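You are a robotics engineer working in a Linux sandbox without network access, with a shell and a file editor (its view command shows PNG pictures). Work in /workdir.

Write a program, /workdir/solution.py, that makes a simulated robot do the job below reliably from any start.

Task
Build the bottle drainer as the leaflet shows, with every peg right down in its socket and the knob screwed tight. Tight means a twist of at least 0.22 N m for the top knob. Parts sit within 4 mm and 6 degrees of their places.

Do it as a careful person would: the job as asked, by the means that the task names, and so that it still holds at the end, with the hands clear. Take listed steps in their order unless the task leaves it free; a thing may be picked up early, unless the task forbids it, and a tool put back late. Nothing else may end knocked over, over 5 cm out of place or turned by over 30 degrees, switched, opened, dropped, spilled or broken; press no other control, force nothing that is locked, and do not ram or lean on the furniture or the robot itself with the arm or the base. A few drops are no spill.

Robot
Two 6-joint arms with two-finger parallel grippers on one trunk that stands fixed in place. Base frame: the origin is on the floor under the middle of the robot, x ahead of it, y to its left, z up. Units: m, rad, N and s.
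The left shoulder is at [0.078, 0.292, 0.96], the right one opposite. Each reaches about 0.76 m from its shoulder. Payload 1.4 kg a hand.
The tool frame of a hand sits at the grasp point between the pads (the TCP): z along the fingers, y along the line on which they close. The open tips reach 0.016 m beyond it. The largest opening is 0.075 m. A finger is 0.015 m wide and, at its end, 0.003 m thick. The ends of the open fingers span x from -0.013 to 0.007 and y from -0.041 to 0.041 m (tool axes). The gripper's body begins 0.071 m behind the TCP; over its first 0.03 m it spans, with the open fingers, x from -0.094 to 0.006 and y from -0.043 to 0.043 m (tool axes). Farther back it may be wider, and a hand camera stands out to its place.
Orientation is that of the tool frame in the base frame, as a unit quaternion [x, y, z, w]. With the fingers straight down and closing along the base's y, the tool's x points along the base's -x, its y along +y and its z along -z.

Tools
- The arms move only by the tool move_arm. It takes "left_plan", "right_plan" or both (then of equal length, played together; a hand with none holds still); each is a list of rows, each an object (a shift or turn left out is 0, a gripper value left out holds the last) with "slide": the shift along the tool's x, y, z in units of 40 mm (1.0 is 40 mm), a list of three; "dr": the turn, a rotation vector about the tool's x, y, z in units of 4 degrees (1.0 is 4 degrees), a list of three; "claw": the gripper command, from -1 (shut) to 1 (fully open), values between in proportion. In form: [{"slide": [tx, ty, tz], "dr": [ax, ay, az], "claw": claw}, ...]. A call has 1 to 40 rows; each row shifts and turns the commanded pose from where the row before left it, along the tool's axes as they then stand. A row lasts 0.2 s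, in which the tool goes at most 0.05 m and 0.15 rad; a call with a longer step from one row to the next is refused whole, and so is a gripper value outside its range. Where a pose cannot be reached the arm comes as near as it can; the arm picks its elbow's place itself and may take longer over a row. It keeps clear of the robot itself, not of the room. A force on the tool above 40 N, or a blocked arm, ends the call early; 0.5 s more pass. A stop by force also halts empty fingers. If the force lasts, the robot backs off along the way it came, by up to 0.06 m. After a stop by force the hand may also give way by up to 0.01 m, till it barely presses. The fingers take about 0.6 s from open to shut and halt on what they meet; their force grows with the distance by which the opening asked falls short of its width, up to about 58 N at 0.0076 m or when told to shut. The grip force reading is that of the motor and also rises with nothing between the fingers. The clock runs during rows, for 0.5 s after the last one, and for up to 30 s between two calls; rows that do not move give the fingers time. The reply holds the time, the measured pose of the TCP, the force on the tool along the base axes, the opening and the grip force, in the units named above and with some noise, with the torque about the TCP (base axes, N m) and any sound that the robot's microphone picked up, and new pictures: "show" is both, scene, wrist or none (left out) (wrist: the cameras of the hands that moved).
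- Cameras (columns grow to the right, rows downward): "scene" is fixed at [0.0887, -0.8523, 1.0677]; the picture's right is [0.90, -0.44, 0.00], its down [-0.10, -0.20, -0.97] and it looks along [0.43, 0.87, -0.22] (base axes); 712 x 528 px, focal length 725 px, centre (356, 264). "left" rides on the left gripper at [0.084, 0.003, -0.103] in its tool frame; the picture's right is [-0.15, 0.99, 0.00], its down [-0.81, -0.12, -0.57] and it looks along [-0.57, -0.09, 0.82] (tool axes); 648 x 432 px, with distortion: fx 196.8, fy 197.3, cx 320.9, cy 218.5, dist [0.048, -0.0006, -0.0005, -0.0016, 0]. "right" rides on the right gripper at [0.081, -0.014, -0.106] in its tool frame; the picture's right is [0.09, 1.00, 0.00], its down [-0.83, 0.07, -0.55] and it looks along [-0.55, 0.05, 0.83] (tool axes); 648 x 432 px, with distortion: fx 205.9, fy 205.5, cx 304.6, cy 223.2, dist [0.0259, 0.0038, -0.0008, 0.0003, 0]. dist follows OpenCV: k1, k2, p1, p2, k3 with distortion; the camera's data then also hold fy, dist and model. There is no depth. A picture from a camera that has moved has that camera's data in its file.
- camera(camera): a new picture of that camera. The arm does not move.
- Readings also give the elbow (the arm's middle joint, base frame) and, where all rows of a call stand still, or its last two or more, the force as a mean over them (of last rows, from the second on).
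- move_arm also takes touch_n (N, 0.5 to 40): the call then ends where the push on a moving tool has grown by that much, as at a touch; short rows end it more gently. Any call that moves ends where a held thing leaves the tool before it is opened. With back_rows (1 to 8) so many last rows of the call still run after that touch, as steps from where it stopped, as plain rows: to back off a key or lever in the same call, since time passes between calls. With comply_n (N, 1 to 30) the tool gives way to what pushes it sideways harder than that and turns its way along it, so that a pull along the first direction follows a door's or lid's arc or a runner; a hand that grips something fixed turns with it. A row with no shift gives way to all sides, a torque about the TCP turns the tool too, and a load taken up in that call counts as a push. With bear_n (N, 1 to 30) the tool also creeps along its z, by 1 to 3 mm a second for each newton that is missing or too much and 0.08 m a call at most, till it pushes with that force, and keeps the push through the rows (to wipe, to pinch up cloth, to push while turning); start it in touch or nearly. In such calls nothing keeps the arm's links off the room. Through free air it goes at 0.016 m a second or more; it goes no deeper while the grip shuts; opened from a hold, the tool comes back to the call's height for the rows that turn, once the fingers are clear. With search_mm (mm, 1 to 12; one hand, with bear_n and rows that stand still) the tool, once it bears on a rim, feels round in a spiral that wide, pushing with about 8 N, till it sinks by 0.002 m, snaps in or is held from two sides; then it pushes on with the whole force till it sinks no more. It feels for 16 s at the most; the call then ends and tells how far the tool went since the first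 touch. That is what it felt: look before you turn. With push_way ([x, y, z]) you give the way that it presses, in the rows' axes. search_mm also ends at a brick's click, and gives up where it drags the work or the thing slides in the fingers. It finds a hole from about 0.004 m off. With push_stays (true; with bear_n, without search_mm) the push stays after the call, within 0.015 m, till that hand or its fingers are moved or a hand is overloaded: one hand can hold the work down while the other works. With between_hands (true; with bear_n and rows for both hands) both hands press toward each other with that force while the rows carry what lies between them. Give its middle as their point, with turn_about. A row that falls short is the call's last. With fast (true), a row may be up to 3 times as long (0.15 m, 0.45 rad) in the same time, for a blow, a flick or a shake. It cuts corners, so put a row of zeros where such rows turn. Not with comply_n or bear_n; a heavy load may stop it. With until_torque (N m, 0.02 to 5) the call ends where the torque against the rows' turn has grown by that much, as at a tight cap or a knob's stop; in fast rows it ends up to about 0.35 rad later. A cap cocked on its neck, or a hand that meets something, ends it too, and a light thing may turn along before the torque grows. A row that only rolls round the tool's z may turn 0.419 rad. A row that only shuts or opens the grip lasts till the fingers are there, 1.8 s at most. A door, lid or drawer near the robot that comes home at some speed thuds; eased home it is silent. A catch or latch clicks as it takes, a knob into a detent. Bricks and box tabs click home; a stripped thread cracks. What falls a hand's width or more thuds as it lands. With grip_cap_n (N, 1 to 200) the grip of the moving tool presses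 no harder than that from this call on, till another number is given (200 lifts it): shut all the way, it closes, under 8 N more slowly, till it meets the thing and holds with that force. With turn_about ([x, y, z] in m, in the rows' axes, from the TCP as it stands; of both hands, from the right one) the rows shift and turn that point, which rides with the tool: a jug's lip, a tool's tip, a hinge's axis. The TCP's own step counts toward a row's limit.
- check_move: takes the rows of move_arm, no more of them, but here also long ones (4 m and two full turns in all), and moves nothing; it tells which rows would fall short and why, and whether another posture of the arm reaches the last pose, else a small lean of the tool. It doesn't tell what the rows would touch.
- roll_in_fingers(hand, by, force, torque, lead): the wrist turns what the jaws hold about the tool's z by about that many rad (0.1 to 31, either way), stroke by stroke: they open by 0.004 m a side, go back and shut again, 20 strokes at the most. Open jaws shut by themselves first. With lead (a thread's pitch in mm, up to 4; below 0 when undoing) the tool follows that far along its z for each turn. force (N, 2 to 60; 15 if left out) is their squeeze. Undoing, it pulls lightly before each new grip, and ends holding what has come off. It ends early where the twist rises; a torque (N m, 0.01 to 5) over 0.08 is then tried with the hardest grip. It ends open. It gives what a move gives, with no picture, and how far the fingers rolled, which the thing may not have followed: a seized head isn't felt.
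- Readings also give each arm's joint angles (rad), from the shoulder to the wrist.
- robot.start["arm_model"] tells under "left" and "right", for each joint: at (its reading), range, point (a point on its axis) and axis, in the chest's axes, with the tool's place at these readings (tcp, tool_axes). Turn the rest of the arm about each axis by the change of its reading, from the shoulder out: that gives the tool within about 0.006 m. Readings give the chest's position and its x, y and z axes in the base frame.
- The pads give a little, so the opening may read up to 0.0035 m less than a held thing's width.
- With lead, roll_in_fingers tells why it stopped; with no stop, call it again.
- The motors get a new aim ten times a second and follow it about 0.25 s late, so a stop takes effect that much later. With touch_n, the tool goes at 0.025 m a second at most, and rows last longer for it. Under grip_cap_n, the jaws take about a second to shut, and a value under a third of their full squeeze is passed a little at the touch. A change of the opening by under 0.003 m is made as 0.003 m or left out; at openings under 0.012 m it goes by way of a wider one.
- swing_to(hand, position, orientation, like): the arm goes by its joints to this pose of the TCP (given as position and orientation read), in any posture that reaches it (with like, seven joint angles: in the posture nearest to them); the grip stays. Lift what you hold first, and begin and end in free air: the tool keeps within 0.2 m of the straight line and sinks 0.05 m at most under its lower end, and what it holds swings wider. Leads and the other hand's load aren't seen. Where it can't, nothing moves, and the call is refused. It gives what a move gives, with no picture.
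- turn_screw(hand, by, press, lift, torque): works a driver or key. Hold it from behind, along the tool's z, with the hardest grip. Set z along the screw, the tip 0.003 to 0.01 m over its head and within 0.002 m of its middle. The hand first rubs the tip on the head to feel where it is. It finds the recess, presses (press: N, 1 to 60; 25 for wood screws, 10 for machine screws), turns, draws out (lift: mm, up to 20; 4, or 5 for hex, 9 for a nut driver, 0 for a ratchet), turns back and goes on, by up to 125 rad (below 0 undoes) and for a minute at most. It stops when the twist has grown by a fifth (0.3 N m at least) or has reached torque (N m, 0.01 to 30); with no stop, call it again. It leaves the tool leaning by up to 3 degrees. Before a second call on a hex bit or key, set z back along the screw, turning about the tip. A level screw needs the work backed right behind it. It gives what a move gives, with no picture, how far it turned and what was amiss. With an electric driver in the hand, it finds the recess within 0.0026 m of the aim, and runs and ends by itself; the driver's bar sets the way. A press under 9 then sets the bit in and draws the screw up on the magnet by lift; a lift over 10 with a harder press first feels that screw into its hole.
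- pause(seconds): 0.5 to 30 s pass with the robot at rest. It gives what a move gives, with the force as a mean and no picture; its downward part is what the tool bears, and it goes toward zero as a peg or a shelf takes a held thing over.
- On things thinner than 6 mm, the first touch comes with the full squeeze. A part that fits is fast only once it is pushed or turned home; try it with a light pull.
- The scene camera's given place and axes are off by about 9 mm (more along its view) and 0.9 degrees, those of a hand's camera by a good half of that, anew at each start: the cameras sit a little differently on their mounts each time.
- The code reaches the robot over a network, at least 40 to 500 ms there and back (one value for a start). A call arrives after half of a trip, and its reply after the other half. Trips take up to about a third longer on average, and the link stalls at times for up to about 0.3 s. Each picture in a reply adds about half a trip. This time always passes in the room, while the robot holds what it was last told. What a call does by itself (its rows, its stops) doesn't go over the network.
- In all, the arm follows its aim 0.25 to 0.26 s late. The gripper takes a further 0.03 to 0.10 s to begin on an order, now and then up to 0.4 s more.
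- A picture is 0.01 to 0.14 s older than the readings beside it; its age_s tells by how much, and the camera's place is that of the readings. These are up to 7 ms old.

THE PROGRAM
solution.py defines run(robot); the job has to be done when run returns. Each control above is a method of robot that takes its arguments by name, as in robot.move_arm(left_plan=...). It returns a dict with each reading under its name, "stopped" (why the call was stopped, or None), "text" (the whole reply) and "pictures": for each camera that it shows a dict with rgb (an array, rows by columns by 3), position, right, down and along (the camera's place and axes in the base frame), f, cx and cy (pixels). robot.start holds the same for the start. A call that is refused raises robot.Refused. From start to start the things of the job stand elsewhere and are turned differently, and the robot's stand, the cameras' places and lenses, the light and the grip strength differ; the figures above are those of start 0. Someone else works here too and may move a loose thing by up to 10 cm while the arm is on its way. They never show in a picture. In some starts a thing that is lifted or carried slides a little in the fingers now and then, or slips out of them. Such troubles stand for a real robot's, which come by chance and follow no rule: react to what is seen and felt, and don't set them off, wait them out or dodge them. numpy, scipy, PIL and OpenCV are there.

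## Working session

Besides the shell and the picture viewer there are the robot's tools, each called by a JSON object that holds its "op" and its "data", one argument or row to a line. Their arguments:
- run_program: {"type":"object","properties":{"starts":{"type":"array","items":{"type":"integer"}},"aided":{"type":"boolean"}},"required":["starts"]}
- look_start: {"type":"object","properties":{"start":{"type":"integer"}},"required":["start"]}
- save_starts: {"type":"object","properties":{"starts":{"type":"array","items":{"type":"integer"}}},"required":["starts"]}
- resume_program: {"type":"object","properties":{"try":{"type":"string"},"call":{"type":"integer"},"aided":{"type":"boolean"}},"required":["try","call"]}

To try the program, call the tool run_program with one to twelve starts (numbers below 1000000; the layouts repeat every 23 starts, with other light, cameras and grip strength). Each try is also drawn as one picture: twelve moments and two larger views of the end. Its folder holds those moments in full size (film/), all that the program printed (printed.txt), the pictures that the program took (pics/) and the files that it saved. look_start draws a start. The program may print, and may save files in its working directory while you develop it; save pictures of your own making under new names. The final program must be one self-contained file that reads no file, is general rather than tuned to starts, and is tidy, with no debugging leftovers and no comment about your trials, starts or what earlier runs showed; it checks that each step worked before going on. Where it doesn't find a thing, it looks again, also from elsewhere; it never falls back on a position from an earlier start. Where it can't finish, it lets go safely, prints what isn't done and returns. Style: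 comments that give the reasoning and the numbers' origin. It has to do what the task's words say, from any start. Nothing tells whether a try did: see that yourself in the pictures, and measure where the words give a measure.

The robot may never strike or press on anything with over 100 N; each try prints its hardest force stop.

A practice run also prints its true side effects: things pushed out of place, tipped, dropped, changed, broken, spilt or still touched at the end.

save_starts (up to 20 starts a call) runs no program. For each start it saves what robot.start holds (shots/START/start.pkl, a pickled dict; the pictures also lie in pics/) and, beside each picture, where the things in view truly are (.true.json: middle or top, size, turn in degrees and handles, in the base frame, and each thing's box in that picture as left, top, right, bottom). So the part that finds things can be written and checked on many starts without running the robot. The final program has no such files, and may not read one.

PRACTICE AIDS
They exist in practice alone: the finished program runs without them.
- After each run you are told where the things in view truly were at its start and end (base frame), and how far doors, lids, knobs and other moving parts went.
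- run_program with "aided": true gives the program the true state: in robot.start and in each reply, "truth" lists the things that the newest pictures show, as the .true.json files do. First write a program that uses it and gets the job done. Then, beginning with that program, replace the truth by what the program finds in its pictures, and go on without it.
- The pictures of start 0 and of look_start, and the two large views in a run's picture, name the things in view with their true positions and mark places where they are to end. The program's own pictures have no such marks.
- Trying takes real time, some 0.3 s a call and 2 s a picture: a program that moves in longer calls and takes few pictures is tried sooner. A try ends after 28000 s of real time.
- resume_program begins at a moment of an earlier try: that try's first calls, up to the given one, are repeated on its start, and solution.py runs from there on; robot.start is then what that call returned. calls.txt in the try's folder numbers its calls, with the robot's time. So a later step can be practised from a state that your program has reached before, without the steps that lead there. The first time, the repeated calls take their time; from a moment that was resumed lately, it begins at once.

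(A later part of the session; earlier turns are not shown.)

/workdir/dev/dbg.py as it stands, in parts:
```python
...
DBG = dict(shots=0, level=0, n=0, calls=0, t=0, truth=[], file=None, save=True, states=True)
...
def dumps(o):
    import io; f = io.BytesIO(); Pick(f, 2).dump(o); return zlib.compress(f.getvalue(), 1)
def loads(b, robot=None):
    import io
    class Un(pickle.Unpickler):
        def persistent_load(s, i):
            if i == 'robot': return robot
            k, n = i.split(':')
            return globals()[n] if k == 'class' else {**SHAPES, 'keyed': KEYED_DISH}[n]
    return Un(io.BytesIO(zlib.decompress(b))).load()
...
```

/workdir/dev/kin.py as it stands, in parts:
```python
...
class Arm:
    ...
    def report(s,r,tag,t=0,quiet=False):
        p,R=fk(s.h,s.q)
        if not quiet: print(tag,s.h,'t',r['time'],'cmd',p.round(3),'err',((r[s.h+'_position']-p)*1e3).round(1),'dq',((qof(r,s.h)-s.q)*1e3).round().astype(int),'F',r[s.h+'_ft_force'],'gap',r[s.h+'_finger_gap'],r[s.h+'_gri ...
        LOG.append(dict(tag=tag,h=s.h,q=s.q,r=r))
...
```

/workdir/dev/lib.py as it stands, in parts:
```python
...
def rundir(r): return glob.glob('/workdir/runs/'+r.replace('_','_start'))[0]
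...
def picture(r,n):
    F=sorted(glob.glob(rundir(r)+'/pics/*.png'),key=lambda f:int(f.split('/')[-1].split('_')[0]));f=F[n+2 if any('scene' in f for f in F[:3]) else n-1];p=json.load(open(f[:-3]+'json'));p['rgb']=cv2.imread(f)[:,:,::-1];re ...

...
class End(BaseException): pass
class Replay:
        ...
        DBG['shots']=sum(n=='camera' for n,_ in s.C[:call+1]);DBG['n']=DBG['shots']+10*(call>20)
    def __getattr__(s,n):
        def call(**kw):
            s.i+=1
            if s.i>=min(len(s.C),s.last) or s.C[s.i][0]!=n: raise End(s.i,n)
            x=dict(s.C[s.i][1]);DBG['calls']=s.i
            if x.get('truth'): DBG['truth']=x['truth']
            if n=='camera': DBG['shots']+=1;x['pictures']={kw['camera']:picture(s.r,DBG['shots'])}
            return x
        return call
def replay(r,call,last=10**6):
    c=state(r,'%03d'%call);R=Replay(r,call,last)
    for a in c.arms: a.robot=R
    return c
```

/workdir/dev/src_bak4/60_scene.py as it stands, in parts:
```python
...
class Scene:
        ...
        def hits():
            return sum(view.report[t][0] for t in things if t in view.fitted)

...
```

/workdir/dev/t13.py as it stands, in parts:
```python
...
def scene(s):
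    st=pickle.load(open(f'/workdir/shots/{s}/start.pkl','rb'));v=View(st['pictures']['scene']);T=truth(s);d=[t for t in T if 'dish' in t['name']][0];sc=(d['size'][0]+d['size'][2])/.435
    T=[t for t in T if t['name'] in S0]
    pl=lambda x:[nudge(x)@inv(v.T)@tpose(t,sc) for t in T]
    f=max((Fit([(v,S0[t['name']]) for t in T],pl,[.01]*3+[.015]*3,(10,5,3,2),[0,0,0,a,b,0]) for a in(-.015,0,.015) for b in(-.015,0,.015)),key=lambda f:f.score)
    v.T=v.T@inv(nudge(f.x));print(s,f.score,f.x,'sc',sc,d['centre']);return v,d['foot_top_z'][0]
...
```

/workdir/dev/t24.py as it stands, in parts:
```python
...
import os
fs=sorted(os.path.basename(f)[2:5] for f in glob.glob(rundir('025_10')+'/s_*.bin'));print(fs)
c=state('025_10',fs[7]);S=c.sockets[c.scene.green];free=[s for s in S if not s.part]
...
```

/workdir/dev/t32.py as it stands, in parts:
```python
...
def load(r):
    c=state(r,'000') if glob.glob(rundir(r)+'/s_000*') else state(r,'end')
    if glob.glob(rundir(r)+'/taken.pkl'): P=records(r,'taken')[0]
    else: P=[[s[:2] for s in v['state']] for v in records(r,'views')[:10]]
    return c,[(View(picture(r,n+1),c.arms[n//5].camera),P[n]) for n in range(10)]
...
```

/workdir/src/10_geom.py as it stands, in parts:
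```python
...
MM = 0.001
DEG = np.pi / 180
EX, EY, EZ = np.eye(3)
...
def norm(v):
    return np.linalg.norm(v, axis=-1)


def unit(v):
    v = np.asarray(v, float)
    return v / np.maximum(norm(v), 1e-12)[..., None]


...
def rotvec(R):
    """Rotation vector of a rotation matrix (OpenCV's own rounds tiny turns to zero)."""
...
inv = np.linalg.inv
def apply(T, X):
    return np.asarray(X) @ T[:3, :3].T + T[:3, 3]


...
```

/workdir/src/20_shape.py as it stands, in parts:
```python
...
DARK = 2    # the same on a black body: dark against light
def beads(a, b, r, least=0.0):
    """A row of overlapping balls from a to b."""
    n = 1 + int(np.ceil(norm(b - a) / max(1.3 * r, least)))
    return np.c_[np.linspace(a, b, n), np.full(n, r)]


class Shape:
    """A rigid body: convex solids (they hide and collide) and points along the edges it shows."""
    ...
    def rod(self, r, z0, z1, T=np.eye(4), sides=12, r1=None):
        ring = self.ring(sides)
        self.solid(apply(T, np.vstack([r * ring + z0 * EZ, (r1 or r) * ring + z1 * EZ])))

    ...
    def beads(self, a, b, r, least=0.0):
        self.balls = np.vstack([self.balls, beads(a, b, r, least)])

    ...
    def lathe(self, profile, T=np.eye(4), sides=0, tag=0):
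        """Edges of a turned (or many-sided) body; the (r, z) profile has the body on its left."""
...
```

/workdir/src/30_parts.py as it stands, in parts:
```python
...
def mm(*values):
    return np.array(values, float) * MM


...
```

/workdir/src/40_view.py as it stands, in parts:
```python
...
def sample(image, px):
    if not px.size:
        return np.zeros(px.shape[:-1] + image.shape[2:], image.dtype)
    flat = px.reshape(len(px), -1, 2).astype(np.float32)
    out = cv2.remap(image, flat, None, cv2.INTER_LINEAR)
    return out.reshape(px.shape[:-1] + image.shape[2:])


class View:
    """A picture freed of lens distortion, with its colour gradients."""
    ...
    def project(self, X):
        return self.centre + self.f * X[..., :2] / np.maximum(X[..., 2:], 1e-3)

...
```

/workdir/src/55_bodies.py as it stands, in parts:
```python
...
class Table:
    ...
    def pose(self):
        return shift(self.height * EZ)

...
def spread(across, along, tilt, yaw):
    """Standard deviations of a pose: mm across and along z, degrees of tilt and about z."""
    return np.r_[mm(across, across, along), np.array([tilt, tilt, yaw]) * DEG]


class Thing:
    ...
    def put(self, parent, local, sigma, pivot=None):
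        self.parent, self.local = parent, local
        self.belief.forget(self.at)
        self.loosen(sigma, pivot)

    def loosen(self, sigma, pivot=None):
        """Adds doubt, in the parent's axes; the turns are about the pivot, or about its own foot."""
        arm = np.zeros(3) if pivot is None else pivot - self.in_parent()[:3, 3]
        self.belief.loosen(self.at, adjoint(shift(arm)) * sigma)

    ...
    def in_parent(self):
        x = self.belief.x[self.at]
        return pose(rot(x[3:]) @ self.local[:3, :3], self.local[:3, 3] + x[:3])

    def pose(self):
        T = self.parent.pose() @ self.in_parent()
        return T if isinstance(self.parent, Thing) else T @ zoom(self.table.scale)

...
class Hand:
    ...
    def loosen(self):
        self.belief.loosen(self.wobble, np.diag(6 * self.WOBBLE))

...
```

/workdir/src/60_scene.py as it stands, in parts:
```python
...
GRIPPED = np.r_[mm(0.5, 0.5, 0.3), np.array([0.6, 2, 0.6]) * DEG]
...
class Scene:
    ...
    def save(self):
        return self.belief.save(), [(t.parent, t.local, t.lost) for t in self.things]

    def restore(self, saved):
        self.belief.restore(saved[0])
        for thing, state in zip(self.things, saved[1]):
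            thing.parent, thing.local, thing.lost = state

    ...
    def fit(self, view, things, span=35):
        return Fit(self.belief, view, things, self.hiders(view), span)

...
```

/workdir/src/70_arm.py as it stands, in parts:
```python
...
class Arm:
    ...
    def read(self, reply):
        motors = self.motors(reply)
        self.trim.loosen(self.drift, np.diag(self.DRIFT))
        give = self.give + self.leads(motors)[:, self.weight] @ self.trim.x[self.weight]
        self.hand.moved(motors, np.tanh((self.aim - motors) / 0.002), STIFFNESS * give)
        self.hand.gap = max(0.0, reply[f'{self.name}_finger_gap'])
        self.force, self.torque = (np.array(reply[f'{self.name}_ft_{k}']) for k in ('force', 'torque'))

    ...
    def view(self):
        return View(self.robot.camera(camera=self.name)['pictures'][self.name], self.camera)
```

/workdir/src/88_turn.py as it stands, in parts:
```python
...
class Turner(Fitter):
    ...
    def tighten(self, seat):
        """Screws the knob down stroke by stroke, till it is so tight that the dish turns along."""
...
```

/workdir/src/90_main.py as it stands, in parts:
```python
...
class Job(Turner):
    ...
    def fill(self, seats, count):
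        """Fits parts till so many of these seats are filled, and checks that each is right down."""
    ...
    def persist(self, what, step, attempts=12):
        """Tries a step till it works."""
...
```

```bash
cd /workdir; for s in 032_start62 $(grep -l "pulled 7.9" runs/03[12]*/dbg.txt | cut -d/ -f2); do echo "== $s"; awk '/done fit the red hub/{f=1} /pulled/{if(f){print; exit}} f' runs/$s/dbg.txt | grep -v -E "LAG|cand|second" | sed 's/ z 0\..*//; s/  */ /g' | cut -c1-170; done; grep -n "def knob_shape" -A16 src/30_parts.py
```

```text
== 032_start62
done fit the red hub 712.0
 costs [np.float64(3.4)] ('right', 50)
 better place [0. 0. 0. 0. 0.07 0.09 0.1 0.09 0.1 0.09 0.08 0.07 0.06 0.1 0.09 0.08 0.07 0.06 0.05 0.04 0.08 0.08 0.07 0.06 0.05 0.05 0. 0.06 0.06 0.05 0.05 0.04 0.03]
 swing plan red hub 0 [-0.018 -0.008 0. ] left 0.5 1 50
P70 c345 t720 left confirm<grasp<shove [0.1 0.4 0.4] dis 0.75/569 gre 0.81/147 red 0.73/360 spa 0.64/16 kno 0.62/22 peg 0.83/25 peg 0.86/37 peg 0.88/67 peg 0.48/9
P71 c347 t723 left confirm<close_in<grasp [ 0.2 -0.5 -0.1] dis 0.77/858 gre 0.79/466 red 0.72/295 spa 0.73/49 kno 0.63/23 peg 0.75/56 peg 0.86/20 peg 0.90/49 peg 0.83/90 
 at grasp [-1. -0.2 -0.8]
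 shut 0.0272 0.0275
 walk 1 3.0 9.6 [ 3.3 -0. 2.5] [14.4 -0.3 0.6] -0.02 0.0
 likeliest dish [404]
P72 c352 t730 left let_go<shove<plan [-0.1 0.3 0.1] dis 0.77/863 gre 0.79/478 red 0.71/290 spa 0.80/50 kno 0.60/35 peg 0.78/55 peg 0.87/28 peg 0.86/55 peg 0.82/86 peg 0.8
 turned 0 [ 0.557 -0.006]
 vs truth dis [ 0.6 -0.6 2.8] -0.4; gre [ 0.2 -0.3 3. ] 0.1; red [ 0.2 -0.1 2.7] -0.0; peg [-0.2 -0.4 3.3]; peg [ 1. -1.2 3.1]; peg [ 0.5 -1. 3.2]; peg [ 0.6 -0.6 3.3]; p
 costs [np.float64(2.1)] ('right', 50)
 better place [0. 0. 0. 0. 0. 0. 0. 0. 0. 0. 0. 0. 0. 0. 0. 0. 0. 0. 0. 0. 0. 0. 0. 0. 0. 0. 0. 0. 0. 0. 0.]
P73 c356 t751 right confirm<grasp<take [-0.1 0. 0.1] kno 0.67/72 rac 0.62/18
P74 c358 t754 right confirm<close_in<grasp [0.1 0.3 0.1] kno 0.67/61 rac 0.23/4
 at grasp [ 0.6 0.4 -0.1]
 shut 0.0342 0.0328
P75 c361 t758 right watch<lift<fetch [-0. 0.1 0. ] kno 0.69/46 rac 0.71/18
 in hand [17.1 0. 24.3] [-0.749 0.001 -0.663] x [ -0.8 0. 0.1 7.3 -21.6 5.2] gap 0.0341
P76 c363 t764 right watch<enter<fill [ 2.1 -4.8 -1.5] dis 0.57/548 red 0.57/407 kno 0.65/46 rac 0.80/333 peg 0.24/58 peg 0.89/52
 in hand [16.9 0.1 24.3] [-0.741 -0.004 -0.671] x [ -1. 0.1 0.1 -28.7 -33.1 -20.2] gap 0.034
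 at 30 [ 1.2 5.9 28.3]
P77 c365 t767 right watch<enter<fill [0.9 1. 1.1] dis 0.76/698 gre 0.87/210 red 0.70/421 spa 0.89/18 kno 0.45/48 rac 0.80/350 peg 0.89/78 peg 0.90/80 peg 0.98/20
 in hand [16.7 0.1 24.5] [-0.733 -0.005 -0.68 ] x [ -1.3 0.1 0.3 -46.5 -45.1 -34.5] gap 0.034
TROUBLE fit the knob the knob may have slid in the fingers P 77 c 365 watch<enter<fill<<lambda><persist
P78 c369 t782 left cross_check<fill<<lambda> [0.2 0. 0. ] dis 0.63/605 gre 0.62/311 red 0.59/182 spa 0.76/26 kno 0.78/32 rac 0.70/74 peg 0.53/28 peg 0.81/30 peg 0.61/35 p
 likeliest knob [15, 15, 15, 15, 16, 16, 16]
 crossed 0.79 32 [-0.7 0. 2.2] [-0.5 2. 0.5]
P79 c370 t782 right cross_check<fill<<lambda> [ 0.6 -0. 0. ] dis 0.67/904 gre 0.66/418 red 0.61/276 spa 0.84/22 kno 0.67/43 rac 0.76/151 peg 0.54/43 peg 0.75/34 peg 0.67/
 in hand [16.4 0.2 25.9] [-0.763 -0.008 -0.647] x [ -4.5 0.1 5. -2.1 -141.5 4.2] gap 0.0341
P80 c373 t796 right watch<enter<fill [-0.5 0.4 0.3] dis 0.75/539 red 0.71/402 kno 0.69/44 rac 0.81/347 peg 0.93/48 peg 0.91/64
 in hand [16.3 0.1 25.8] [-0.755 -0.006 -0.656] x [ -4.6 0. 4.9 -0.8 -153.4 2.2] gap 0.0341
 at 30 [-1.2 -0.6 29.2]
P81 c375 t799 right watch<enter<fill [-0.2 0.5 0.5] dis 0.76/654 gre 0.89/177 red 0.70/422 spa 0.91/14 kno 0.67/45 rac 0.78/350 peg 0.90/74 peg 0.91/79 peg 0.97/14
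 in hand [16.2 0.2 25.8] [-0.746 -0.006 -0.666] x [ -4.7 0. 4.9 -1.3 -167. 2.2] gap 0.0342
 at 10 [-0.4 0.6 11. ]
 near [ 1.3 -0.7 6.1]
 near [ 0.5 -0.3 2.8]
 near [-0.3 0.8 1.7]
 on stud [0. 0.7 1.5] [3.6 1.3 2.4]
 swung [-1.2 -1.5 2.2] [0.07 0.01 0. ] 0.0341
 pulled 0.7 [-1.5 -1.4 -1. ]
== 032_start54
done fit the red hub 663.0
 costs [np.float64(1.4)] ('left', 45)
P67 c319 t670 left confirm<grasp<take [ 0.5 0.4 -0.3] dis 0.51/192 gre 0.60/112 kno 0.52/85 rac 0.71/299 peg 0.73/21 peg 0.56/70
P68 c321 t673 left confirm<close_in<grasp [0.6 0.5 0. ] dis 0.49/157 gre 0.64/82 kno 0.39/87 rac 0.75/132 peg 0.66/69
 at grasp [0.6 0.3 0.5]
 shut 0.0367 0.0354
P69 c324 t678 left watch<lift<fetch [-0.3 0.9 0.1] dis 0.51/226 gre 0.57/138 red 0.88/7 kno 0.49/65 rac 0.70/266 peg 0.72/27 peg 0.55/76
 in hand [17.3 -0. 16.8] [-0.689 -0.002 -0.725] x [ -0.6 -0. -0.1 -8.5 -25.2 -6.5] gap 0.0367
P70 c326 t687 left watch<enter<fill [-0.3 -0.4 -0.3] dis 0.66/477 red 0.62/367 kno 0.57/66 rac 0.81/158 rac 0.66/60 peg 0.91/55 peg 0.92/29
 in hand [17.3 -0. 16.5] [-0.69 -0. -0.724] x [ -0.6 -0. -0.4 1.3 -23.6 1.6] gap 0.0367
 at 30 [ 0.6 -0.8 28.7]
P71 c328 t689 left watch<enter<fill [ 0.6 -0.2 0.3] dis 0.65/550 red 0.60/414 kno 0.56/66 rac 0.79/199 rac 0.74/44 peg 0.91/70 peg 0.80/31
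 in hand [17.3 0. 16.3] [-0.69 -0.001 -0.724] x [ -0.6 0. -0.6 2.6 -23.3 3.5] gap 0.0367
 at 10 [0.4 0.3 8.9]
 near [-0.1 -0.5 5.5]
 near [0.7 0.7 5.6]
 near [ 0.4 0.1 -1.2]
 on stud [ 1.1 0.4 -0.8] [0.1 1.3 2.6]
 swung [-2.5 -0.9 1.9] [-0.05 -0.03 0.07] 0.0367
 pulled 7.9 [-0.5 0.9 -1.6]
71:def knob_shape():
72-    s = Shape(1.5 * MM)
73-    s.lathe(mm((0, 0), (12.6, 0), (12.6, 14)), tag=DARK)
74-    s.lathe(mm((12.6, 14), (17, 15.4), (17, 29.4), (12, 32.5)), tag=DARK)
75-    s.rod(*mm(12.6, 0, 15))
76-    s.rod(*mm(17, 15.4, 29.4))
77-    s.beads(mm(0, 0, 12), mm(0, 0, 22), 18 * MM)
78-    return s
79-
80-
81-def peg_shape():
82-    s = Shape(2 * MM)
83-    s.lathe(mm((0, 0), (5.15, 0), (6.5, 2.25), (6.5, 112.75), (5.15, 115), (0, 115)), tag=SMOOTH)
84-    s.rod(*mm(6.5, 1, 114))
85-    s.beads(mm(0, 0, 4), mm(0, 0, 111), 7.5 * MM)
86-    return s
87-
```

```bash
cd /workdir/dev; cat > z1.py <<'E'
import cv2,numpy as np
def o(r,n): return cv2.imread(f'/workdir/runs/032_start{r}/o{n:03d}.jpg')
L=[o(68,135)[0:200,720:920],o(62,77)[220:420,380:580],o(62,81)[220:420,380:580],o(54,71)[200:400,380:580]]
cv2.imwrite('a.jpg',np.hstack([cv2.resize(i,None,fx=2.4,fy=2.4,interpolation=cv2.INTER_CUBIC) for i in L]))
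E
python z1.py; cat dbg.py | head -90
```

```text
# development only: printing and overlays
import pickle, time, sys, traceback, zlib, base64
np.set_printoptions(suppress=True, linewidth=200, precision=3)
DBG = dict(shots=0, level=0, n=0, calls=0, t=0, truth=[], file=None, save=True, states=True)
def log(level, *a):
    if DBG['file']: print(*a, file=DBG['file'], flush=True)
    if level <= DBG['level']: print(*a)
def overlay(scene, view, k=1.5, text=''):
    im = cv2.resize((255*(view.rgb/255.)**.8).astype(np.uint8), None, fx=k, fy=k, interpolation=cv2.INTER_CUBIC)
    if scene.known():
        o = Outline(view, scene.known(), scene.hiders(view))
        if len(o.px):
            tr = Fit.match(*view.edges_near(o.px, o.normal, o.dark, 2), np.zeros(len(o.px)), .9)[1]
            keep = np.diff(np.r_[0, np.cumsum(o.weight)//1]) > 0
            for p, t in zip(o.px[keep], tr[keep]):
                q = ((p+.5)*k-.5)*8
                cv2.circle(im, (int(q[0]), int(q[1])), 5, (0, 255, 255) if t > .35 else (255, 0, 255), -1, cv2.LINE_AA, 3)
    im = np.ascontiguousarray(im[::-1, ::-1])
    cv2.putText(im, str(text), (5, 25), 0, 0.7, (255, 255, 0), 2)
    return im
class Pick(pickle.Pickler):
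    def persistent_id(s, o):
        if isinstance(o, Spy): return 'robot'
        if isinstance(o, Shape):
            for k, v in [*SHAPES.items(), ('keyed', KEYED_DISH)]:
                if v is o: return 'shape:' + k
        if isinstance(o, type) and o.__module__ == Shape.__module__: return 'class:' + o.__name__
def dumps(o):
    import io; f = io.BytesIO(); Pick(f, 2).dump(o); return zlib.compress(f.getvalue(), 1)
def loads(b, robot=None):
    import io
    class Un(pickle.Unpickler):
        def persistent_load(s, i):
            if i == 'robot': return robot
            k, n = i.split(':')
            return globals()[n] if k == 'class' else {**SHAPES, 'keyed': KEYED_DISH}[n]
    return Un(io.BytesIO(zlib.decompress(b))).load()
def trace(crew, arm, view, T0):
    S = crew.scene; DBG['n'] += 1; E = inv(T0) @ arm.hand.pose()
    who = '<'.join(f.name for f in traceback.extract_stack()[-2:-6:-1] if f.name not in ('look', 'run', '<module>', '_run_code'))
    rep = ' '.join('%s%s %.2f/%d' % (t.name[:3], '!' * t.lost, S.support(view, t), S.tally(view, t)[1]) for t in S.things if t in view.report and (t.name != 'peg' or t.parent not in S.racks))
    log(1, 'P%d c%d t%.0f' % (DBG['n'], DBG['calls'], DBG['t']), arm.name, who, (E[:3, 3]*1e3).round(1), rep, 'z %.4f s %.3f' % (S.table.height, S.table.scale))
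    for t in S.things:
        if t.parent is arm.hand: log(1, '   in hand', (t.in_parent()[:3, 3]*1e3).round(1), t.in_parent()[:3, 2], 'x', (S.belief.x[t.at]*1e3).round(1), 'gap', arm.hand.gap)
    if DBG['save']:
        with open('views.pkl', 'ab') as f: pickle.dump(dict(n=DBG['n'], shot=view.shot, arm=arm.name, state=[(a.hand.motors, a.hand.drive, a.hand.gap) for a in crew.arms], T=view.camera.pose(), who=who), f)
        cv2.imwrite('o%03d.jpg' % DBG['n'], overlay(S, view, 1.5, '%d %s %s' % (DBG['n'], arm.name[0], who))[..., ::-1], [1, 85])
def keep(crew, name):
    if DBG['states']: open('s_%s_c%d.bin' % (name, DBG['calls']), 'wb').write(dumps(crew))
_view_init = View.__init__
def _init(s, picture, camera):
    _view_init(s, picture, camera); s.shot = DBG['shots']
View.__init__ = _init
class Spy:
    def __init__(s, robot):
        s.r = robot; s.start = robot.start; s.Refused = robot.Refused; DBG['file'] = open('dbg.txt', 'w'); DBG['truth'] = robot.start.get('truth', [])
        with open('calls.pkl', 'wb') as f: pickle.dump(('start', {**s.start, 'pictures': {c: {k: v for k, v in p.items() if k != 'rgb'} for c, p in (s.start.get('pictures') or {}).items()}}), f)
    def __getattr__(s, n):
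        def call(**kw):
            DBG['calls'] += 1
            r = getattr(s.r, n)(**kw); DBG['t'] = r.get('time', DBG['t'])
            if n != 'camera': DBG['last'] = r
            else: DBG['shots'] += 1
            with open('calls.pkl', 'ab') as f: pickle.dump((n, {**r, 'pictures': {c: {k: v for k, v in p.items() if k != 'rgb'} for c, p in (r.get('pictures') or {}).items()}}), f)
            if r.get('truth'): DBG['truth'] = r['truth']
            odd = [l for l in r['text'].split('\n') if l and not l.startswith(('time', 'left', 'right', 'chest', 'stops so far'))]
            if odd and n != 'camera': log(1, '   >>', n, DBG['calls'], odd)
            return r
        return call
NAMES = {'drip dish': 'dish', 'wooden spacer': 'spacer', 'top knob': 'knob', 'drainer peg': 'peg', 'peg block': 'rack'}
def compare(crew, level=1):
    out = []
    for t in DBG['truth']:
        n = NAMES.get(t['name'], t['name']); c = [x for x in crew.scene.known() if x.name == n]
        if not c: continue
        mid = lambda x: apply(x.pose(), EZ * {'peg': .0575, 'dish': .1015, 'knob': .017, 'rack': .014}.get(n, .0275))
        x = min(c, key=lambda x: norm(mid(x) - t['centre']))
        if n == 'peg' and x.parent in crew.scene.racks and norm(mid(x) - t['centre']) < .012: continue
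        out.append('%s %s' % (n[:3], ((mid(x) - t['centre']) * 1e3).round(1)) + (' %.1f' % wrap(np.arctan2(*x.pose()[1::-1, 0]) / DEG - t.get('yaw', 0), 60) if n in ('dish', *MOUTHS) else ''))
    log(level, '   vs truth', '; '.join(out))
```

View /workdir/dev/a.jpg

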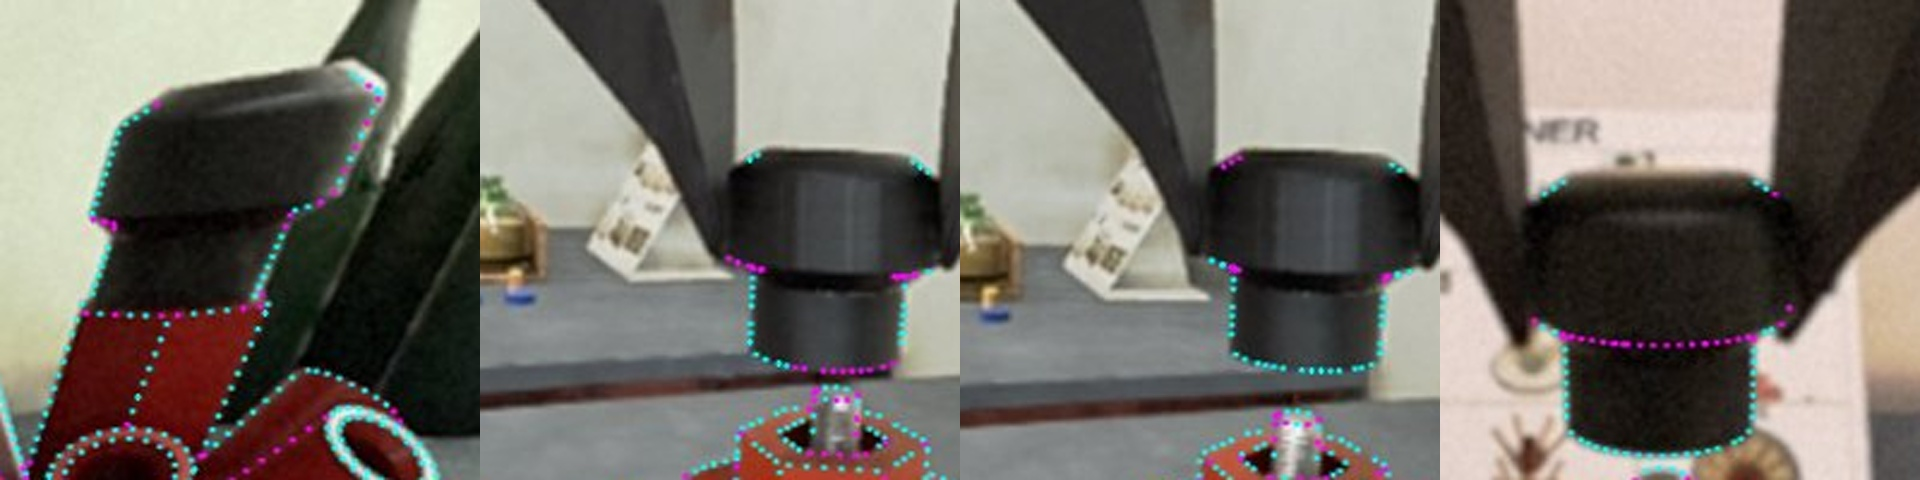

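```bash
cd /workdir/dev; cat ../src/20_shape.py | sed -n 1,100p; python - <<'E'
import json,glob
for f in glob.glob('/workdir/shots/*/pics/000_*.true.json')[:60]:
    T=json.load(open(f))['things']
    k=[t for t in T if 'knob' in t['name']];d=[t for t in T if 'dish' in t['name']]
    if k and d: sc=(d[0]['size'][0]+d[0]['size'][2])/.435;print([round(x/sc*1e3,1) for x in k[0]['size']],end=' ')
E
ls ../runs/032_start62/s_*
```

```text
# ---------------------------------------------------------------- shapes

SMOOTH = 1  # tag for a rounded edge, which shows only as part of the outline
DARK = 2    # the same on a black body: dark against light


def beads(a, b, r, least=0.0):
    """A row of overlapping balls from a to b."""
    n = 1 + int(np.ceil(norm(b - a) / max(1.3 * r, least)))
    return np.c_[np.linspace(a, b, n), np.full(n, r)]


class Shape:
    """A rigid body: convex solids (they hide and collide) and points along the edges it shows."""

    PLANES = 14     # a twelve-sided prism with its two ends

    def __init__(self, spacing=2.5 * MM):
        self.spacing = spacing
        self.planes = np.zeros((0, self.PLANES, 4))
        self.bounds = np.zeros((0, 4))      # a ball round each solid
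        self.creases = np.zeros((0, 13))    # point, tangent, two face normals, tag
        self.flanks = np.zeros((0, 10))     # centre, axis, radius, slope, side, tag
        self.balls = np.zeros((0, 4))       # what stands for the body while it is moved about

    def solid(self, corners):
        corners = np.asarray(corners, float)
        faces = ConvexHull(corners).equations
        faces = faces[[i for i, f in enumerate(faces) if not np.any(norm(faces[:i] - f) < 1e-6)]]
        self.planes = np.concatenate([self.planes, np.resize(faces, (1, self.PLANES, 4))])
        middle = corners.mean(0)
        self.bounds = np.vstack([self.bounds, [*middle, norm(corners - middle).max()]])

    def rod(self, r, z0, z1, T=np.eye(4), sides=12, r1=None):
        ring = self.ring(sides)
        self.solid(apply(T, np.vstack([r * ring + z0 * EZ, (r1 or r) * ring + z1 * EZ])))

    def box(self, low, high, T=np.eye(4)):
        self.solid(apply(T, list(itertools.product(*zip(low, high)))))

    def beads(self, a, b, r, least=0.0):
        self.balls = np.vstack([self.balls, beads(a, b, r, least)])

    @staticmethod
    def ring(n, phase=0.0):
        a = 2 * np.pi * (np.arange(n) + phase) / n
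        return np.c_[np.cos(a), np.sin(a), np.zeros(n)]

    def steps(self, length):
        n = max(1, int(round(length / self.spacing)))
        return (np.arange(n)[:, None] + 0.5) / n

    def add(self, T, X, t, n1, n2, tag):
        vectors = [np.broadcast_to(v, X.shape) @ T[:3, :3].T for v in (t, n1, n2)]
        rows = np.hstack([apply(T, X), *vectors, np.full((len(X), 1), tag)])
        self.creases = np.vstack([self.creases, rows])

    def line(self, a, b, n1, n2, T=np.eye(4), tag=0):
        a, b = np.asarray(a, float), np.asarray(b, float)
        self.add(T, a + self.steps(norm(b - a)) * (b - a), unit(b - a), n1, n2, tag)

    def lathe(self, profile, T=np.eye(4), sides=0, tag=0):
        """Edges of a turned (or many-sided) body; the (r, z) profile has the body on its left."""
        profile = np.asarray(profile, float)
        along = np.diff(profile, axis=0)
        normals = unit(np.c_[along[:, 1], -along[:, 0]])
        corner, face = self.ring(sides or 1), self.ring(sides or 1, 0.5)

        def lift(rz, radial):
            return rz[0] * radial + rz[1] * EZ

        for p, n1, n2 in zip(profile[1:], normals, normals[1:]):
            for k in range(sides):
                self.line(lift(p, corner[k - 1]), lift(p, corner[k]),
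                          lift(n1, face[k - 1]), lift(n2, face[k - 1]), T, tag)
            if not sides:
                u = self.ring(min(150, max(12, len(self.steps(2 * np.pi * p[0])))))
                self.add(T, lift(p, u), np.cross(EZ, u), lift(n1, u), lift(n2, u), tag)
        for a, b, n in zip(profile, profile[1:], normals):
            if n[0] < 0.3:
                continue
            for k in range(sides):
                self.line(lift(a, corner[k]), lift(b, corner[k]),
                          lift(n, face[k - 1]), lift(n, face[k]), T, tag)
            if not sides:
                rows = [[*apply(T, z * EZ), *T[:3, 2], r, n[1] / n[0], side, tag]
                        for side in (-1, 1) for r, z in a + self.steps(norm(b - a)) * (b - a)]
                self.flanks = np.vstack([self.flanks, rows])

    def torus(self, radius, z, r):
        u = self.ring(120)
        for side in (-1, 1):
            rows = np.c_[radius * u + z * EZ, np.cross(EZ, u), np.tile([r, 0, side, 0], (len(u), 1))]
            self.flanks = np.vstack([self.flanks, rows])

    def edges(self, eye):
        """Points, tangents, outward directions, tags, and which of them face an eye at this place."""
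        X, t, n1, n2 = (self.creases[:, i:i + 3] for i in (0, 3, 6, 9))
../runs/032_start62/s_000_c0.bin
../runs/032_start62/s_004_c4.bin
../runs/032_start62/s_026_c26.bin
../runs/032_start62/s_028_c28.bin
../runs/032_start62/s_052_c52.bin
../runs/032_start62/s_081_c81.bin
../runs/032_start62/s_1027_c1027.bin
../runs/032_start62/s_109_c109.bin
../runs/032_start62/s_1101_c1101.bin
../runs/032_start62/s_139_c139.bin
../runs/032_start62/s_182_c182.bin
../runs/032_start62/s_229_c229.bin
../runs/032_start62/s_277_c277.bin
../runs/032_start62/s_282_c282.bin
../runs/032_start62/s_320_c320.bin
../runs/032_start62/s_343_c343.bin
../runs/032_start62/s_365_c365.bin
../runs/032_start62/s_392_c392.bin
../runs/032_start62/s_466_c466.bin
../runs/032_start62/s_540_c540.bin
../runs/032_start62/s_614_c614.bin
../runs/032_start62/s_688_c688.bin
../runs/032_start62/s_762_c762.bin
../runs/032_start62/s_836_c836.bin
../runs/032_start62/s_880_c880.bin
../runs/032_start62/s_953_c953.bin
```

```bash
cd /workdir/dev; cat > t40.py <<'E'
from lib import *
import re,os
V=[]
for s in (54,55,56,58,59,60,61,62,63,66,67,68):
    r=f'032_{s}';txt=open(rundir(r)+'/dbg.txt').read()
    part=txt[:txt.index('done fit the red hub')];c0=int(re.findall(r'^P\d+ c(\d+)',part,re.M)[-1])
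    calls=sorted(int(f.split('_c')[-1][:-4]) for f in glob.glob(rundir(r)+'/s_*.bin'));call=min(x for x in calls if x>=c0)
    c=replay(r,call);n=0
    def hook(crew,arm,view,T0):
        global n
        k=crew.scene.knob
        if k in view.report and view.report[k][1]>28: V.append((s,k.parent.name if hasattr(k.parent,'name') else 'hand',dumps(crew),arm.name,DBG['shots']));n+=1
        if n>=9: raise End()
    import lib;lib.trace=hook
    try:
        c.persist('k',lambda:c.fill([c.stack[c.scene.knob]],1));c.persist('t',lambda:c.tighten(c.stack[c.scene.knob]))
    except End as e: print(s,n,e)
pickle.dump(V,open('knobviews.pkl','wb'))
E
OMP_NUM_THREADS=1 timeout 550 python t40.py 2>&1 | tail -20; ls -la knobviews.pkl
```

```text
Trying to k: the knob has not caught the thread.
54 9 
55 9 
Trying to k: the knob may have slid in the fingers.
56 9 
Trying to k: the way is beyond the left arm's reach.
58 7 (372, 'move_arm')
Trying to k: the knob may have slid in the fingers.
59 9 
60 9 
61 9 
Trying to k: the knob may have slid in the fingers.
62 9 
Trying to k: the knob may have slid in the fingers.
63 9 
Trying to k: the knob is not where it was.
Trying to k: the knob may have slid in the fingers.
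66 9 
67 9 
68 9 
-rw-r--r-- 1 agent agent 132604378 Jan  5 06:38 knobviews.pkl
```

```bash
cd /workdir/dev; cat > t41.py <<'E'
from lib import *
V=pickle.load(open('knobviews.pkl','rb'));print(len(V),collections.Counter(v[1] for v in V))
# rectified side views of the knob: plane through the axis, facing the camera
T_=[]
for s,par,b,name,shot in V:
    c=loads(b);arm=[a for a in c.arms if a.name==name][0];k=c.scene.knob
    T=inv(arm.camera.pose())@k.pose();eye=inv(T)[:3,3];el=np.arctan2(eye[2]-.017,norm(eye[:2]))/DEG
    if abs(el)>14: continue
    v=View(picture(f'032_{s}',shot),arm.camera)
    u=unit(np.cross(EZ,eye));e=unit(eye*[1,1,0]);d=norm(eye[:2])
    z,r=np.mgrid[40:-6:-.125,-24:24:.125]*MM
    X=r[...,None]*np.sqrt(1-(r/d)**2)[...,None]*u+(r**2/d)[...,None]*e+z[...,None]*EZ
    im=(255*(sample(v.rgb,v.project(apply(T,X)))/255.)**.6).astype(np.uint8)[...,::-1].copy()
    for zz in range(0,40,5): im[int((40-zz)*8),::4]=(0,255,255)
    for rr in (-18,-12.6,12.6,18): im[::4,int((rr+24)*8)]=(0,255,0)
    cv2.putText(im,f'{s} {par} {el:.0f}',(3,15),0,.5,(0,0,255));T_.append(im)
print(len(T_));T_=T_[::max(1,len(T_)//10)][:10]
cv2.imwrite('a.jpg',np.vstack([np.hstack(T_[:5]),np.hstack(T_[5:])]))
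E
OMP_NUM_THREADS=1 python t41.py
```

```text
106 Counter({'hand': 49, 'table': 35, 'dish': 22})Traceback (most recent call last):
  File "/workdir/dev/t41.py", line 6, in <module>
    c=loads(b);arm=[a for a in c.arms if a.name==name][0];k=c.scene.knob
  File "<string>", line 37, in loads
TypeError: Replay.__getattr__.<locals>.call() takes 0 positional arguments but 1 was given
```

View /workdir/dev/a.jpg

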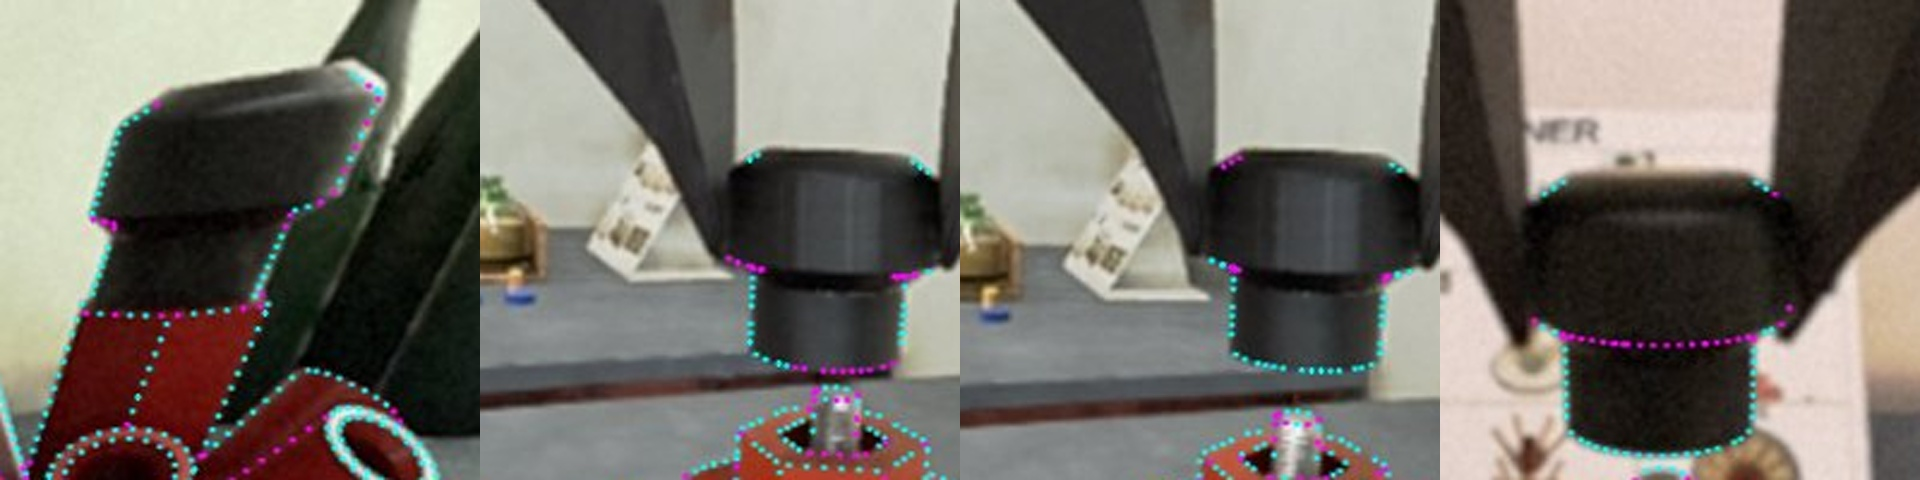

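```bash
cd /workdir/dev; python - <<'E'
s=open('lib.py').read()
s=s.replace("    def __getattr__(s,n):\n        def call(**kw):\n            s.i+=1","    def __getattr__(s,n):\n        if n.startswith('__'): raise AttributeError(n)\n        def call(**kw):\n            s.i+=1")
open('lib.py','w').write(s)
E
OMP_NUM_THREADS=1 python t41.py
```

```text
106 Counter({'hand': 49, 'table': 35, 'dish': 22})
72
```

View /workdir/dev/a.jpg

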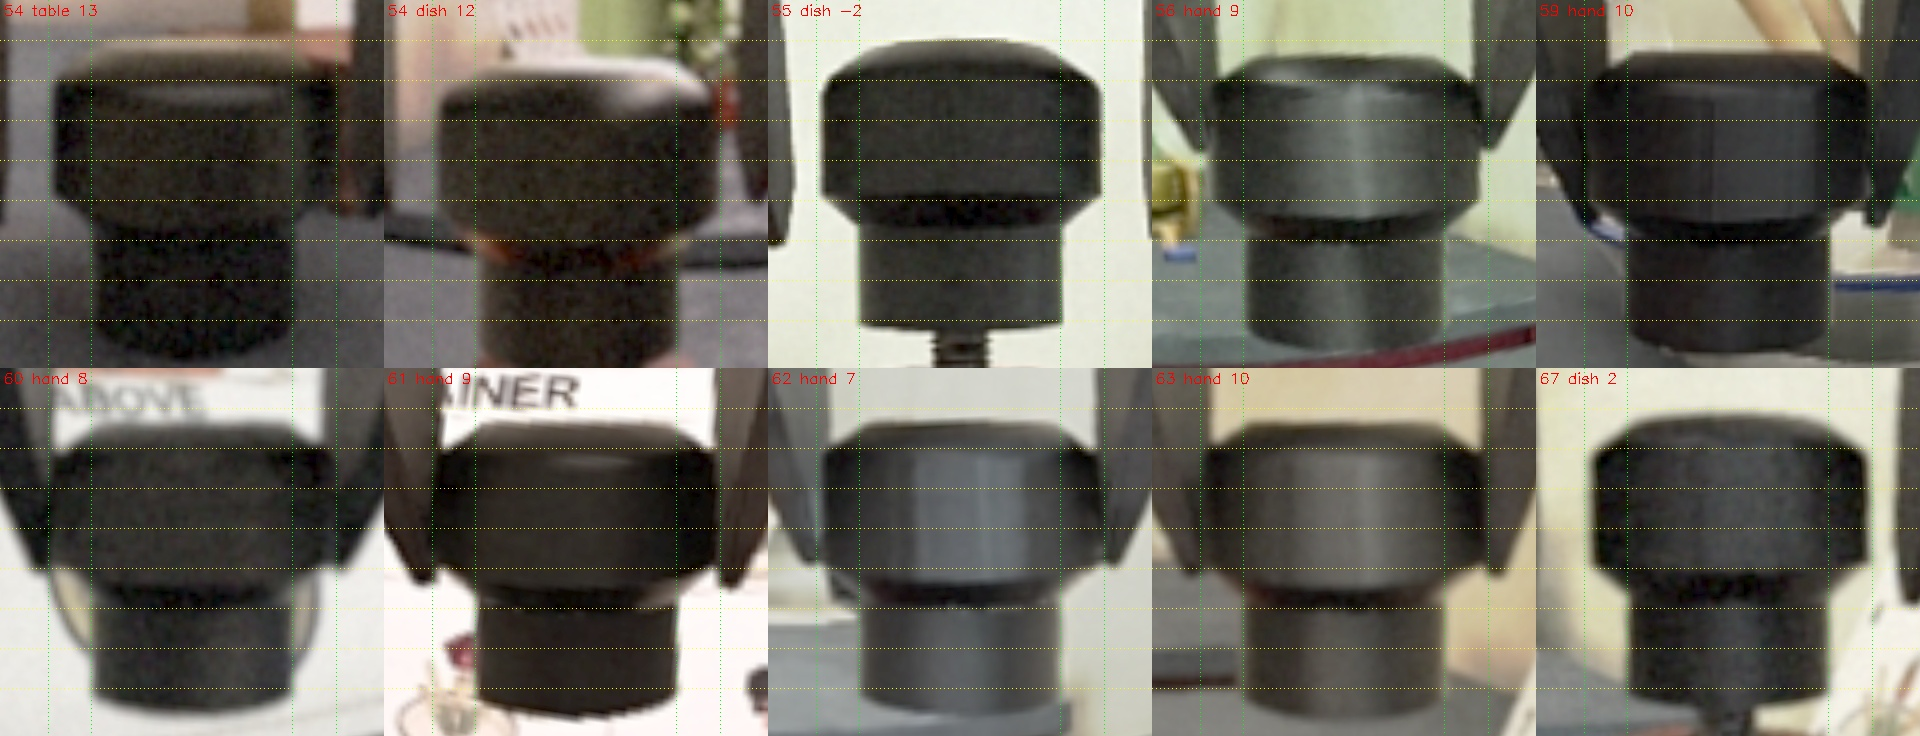

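```bash
cd /workdir/dev; cat > t42.py <<'E'
from lib import *
V=pickle.load(open('knobviews.pkl','rb'))
def mk(r1,z1,r2,z2,z3,r3,z4,top=False):
    s = Shape(1.5 * MM)
    s.lathe(mm((0, 0), (r1, 0), (r1, z1)), tag=DARK)
    s.lathe(mm((r1, z1), (r2,z2), (r2,z3), (r3,z4),*[(0,z4)]*top), tag=DARK)
    s.rod(*mm(r1, 0, z1+1));s.rod(*mm(r2,z2,z3));s.beads(mm(0, 0, 12), mm(0, 0, 22), 18 * MM)
    if z2-z1>2: s.rod(*mm(r1,z1,z2),r1=r2*MM)
    return s
P=[(12.6,14,17,15.4,29.4,12,32.5),(13,12,18,16,30,13,34),(12.7,11.8,17.6,15.7,29.7,12.6,33.6),(12.6,11.9,17.5,15.8,29.6,12.3,33.5),(12.7,11.8,17.6,15.7,29.7,12.6,33.6,1),(12.6,12,17.5,16,30,12.6,34),(12.6,11.5,17.5,15.5,29.2,12.3,33)]
SH=[mk(*p) for p in P];R=collections.defaultdict(list)
for s,par,b,name,shot in V:
    c=loads(b);arm=[a for a in c.arms if a.name==name][0];k=c.scene.knob;v=View(picture(f'032_{s}',shot),arm.camera);sv=c.scene.save()
    for i,sh in enumerate(SH):
        c.scene.restore(sv);k.shape=sh;T0=k.in_parent()
        if par=='hand': k.put(arm.hand,T0,GRIPPED,pivot=np.zeros(3))
        else: k.loosen(spread(1,.5,0,0))
        f=c.scene.fit(v,[k],4);R[par,i].append([f.score,f.hits.sum(),rotvec(k.in_parent()@inv(T0))[1]*1e3,*(k.in_parent()-T0)[:3,3]*1e3])
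for key in sorted(R): print(key,np.mean(R[key],0))
E
OMP_NUM_THREADS=1 python t42.py
```

```text
('dish', 0) [ 0.569 41.18   0.126  0.266 -0.135  0.044]
('dish', 1) [ 0.694 44.104 -0.99  -0.202  0.341 -0.714]
('dish', 2) [ 0.693 44.172 -1.273 -0.019  0.128 -0.378]
('dish', 3) [ 0.704 44.898 -1.095  0.034  0.062 -0.301]
('dish', 4) [ 0.683 52.226 -1.785 -0.009  0.103 -0.394]
('dish', 5) [ 0.685 43.531 -1.398 -0.046  0.136 -0.446]
('dish', 6) [ 0.693 44.27  -0.991  0.094  0.002 -0.119]
('hand', 0) [  0.551  30.697 -25.694  -0.484   0.077   0.41 ]
('hand', 1) [ 0.682 29.714 -3.254 -0.009 -0.027  0.199]
('hand', 2) [ 0.717 31.873 16.986  0.464  0.043 -0.182]
('hand', 3) [ 0.734 32.631 20.258  0.53   0.043 -0.276]
('hand', 4) [ 0.721 42.671 34.824  0.772 -0.012 -0.549]
('hand', 5) [ 0.704 31.147 18.059  0.488 -0.006 -0.228]
('hand', 6) [ 0.71  31.69   9.903  0.245  0.008 -0.181]
('table', 0) [ 0.656 43.109 -0.003 -0.517 -0.053  0.142]
('table', 1) [ 0.76  45.361  0.025  1.17  -0.074 -0.496]
('table', 2) [ 0.763 45.597  0.028  0.387 -0.055 -0.213]
('table', 3) [ 0.775 46.35   0.027  0.171 -0.062 -0.138]
('table', 4) [ 0.722 53.325  0.068  0.391 -0.067 -0.275]
('table', 5) [ 0.762 45.273  0.023  0.408 -0.061 -0.244]
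('table', 6) [ 0.764 45.523  0.023 -0.102 -0.067 -0.021]
```

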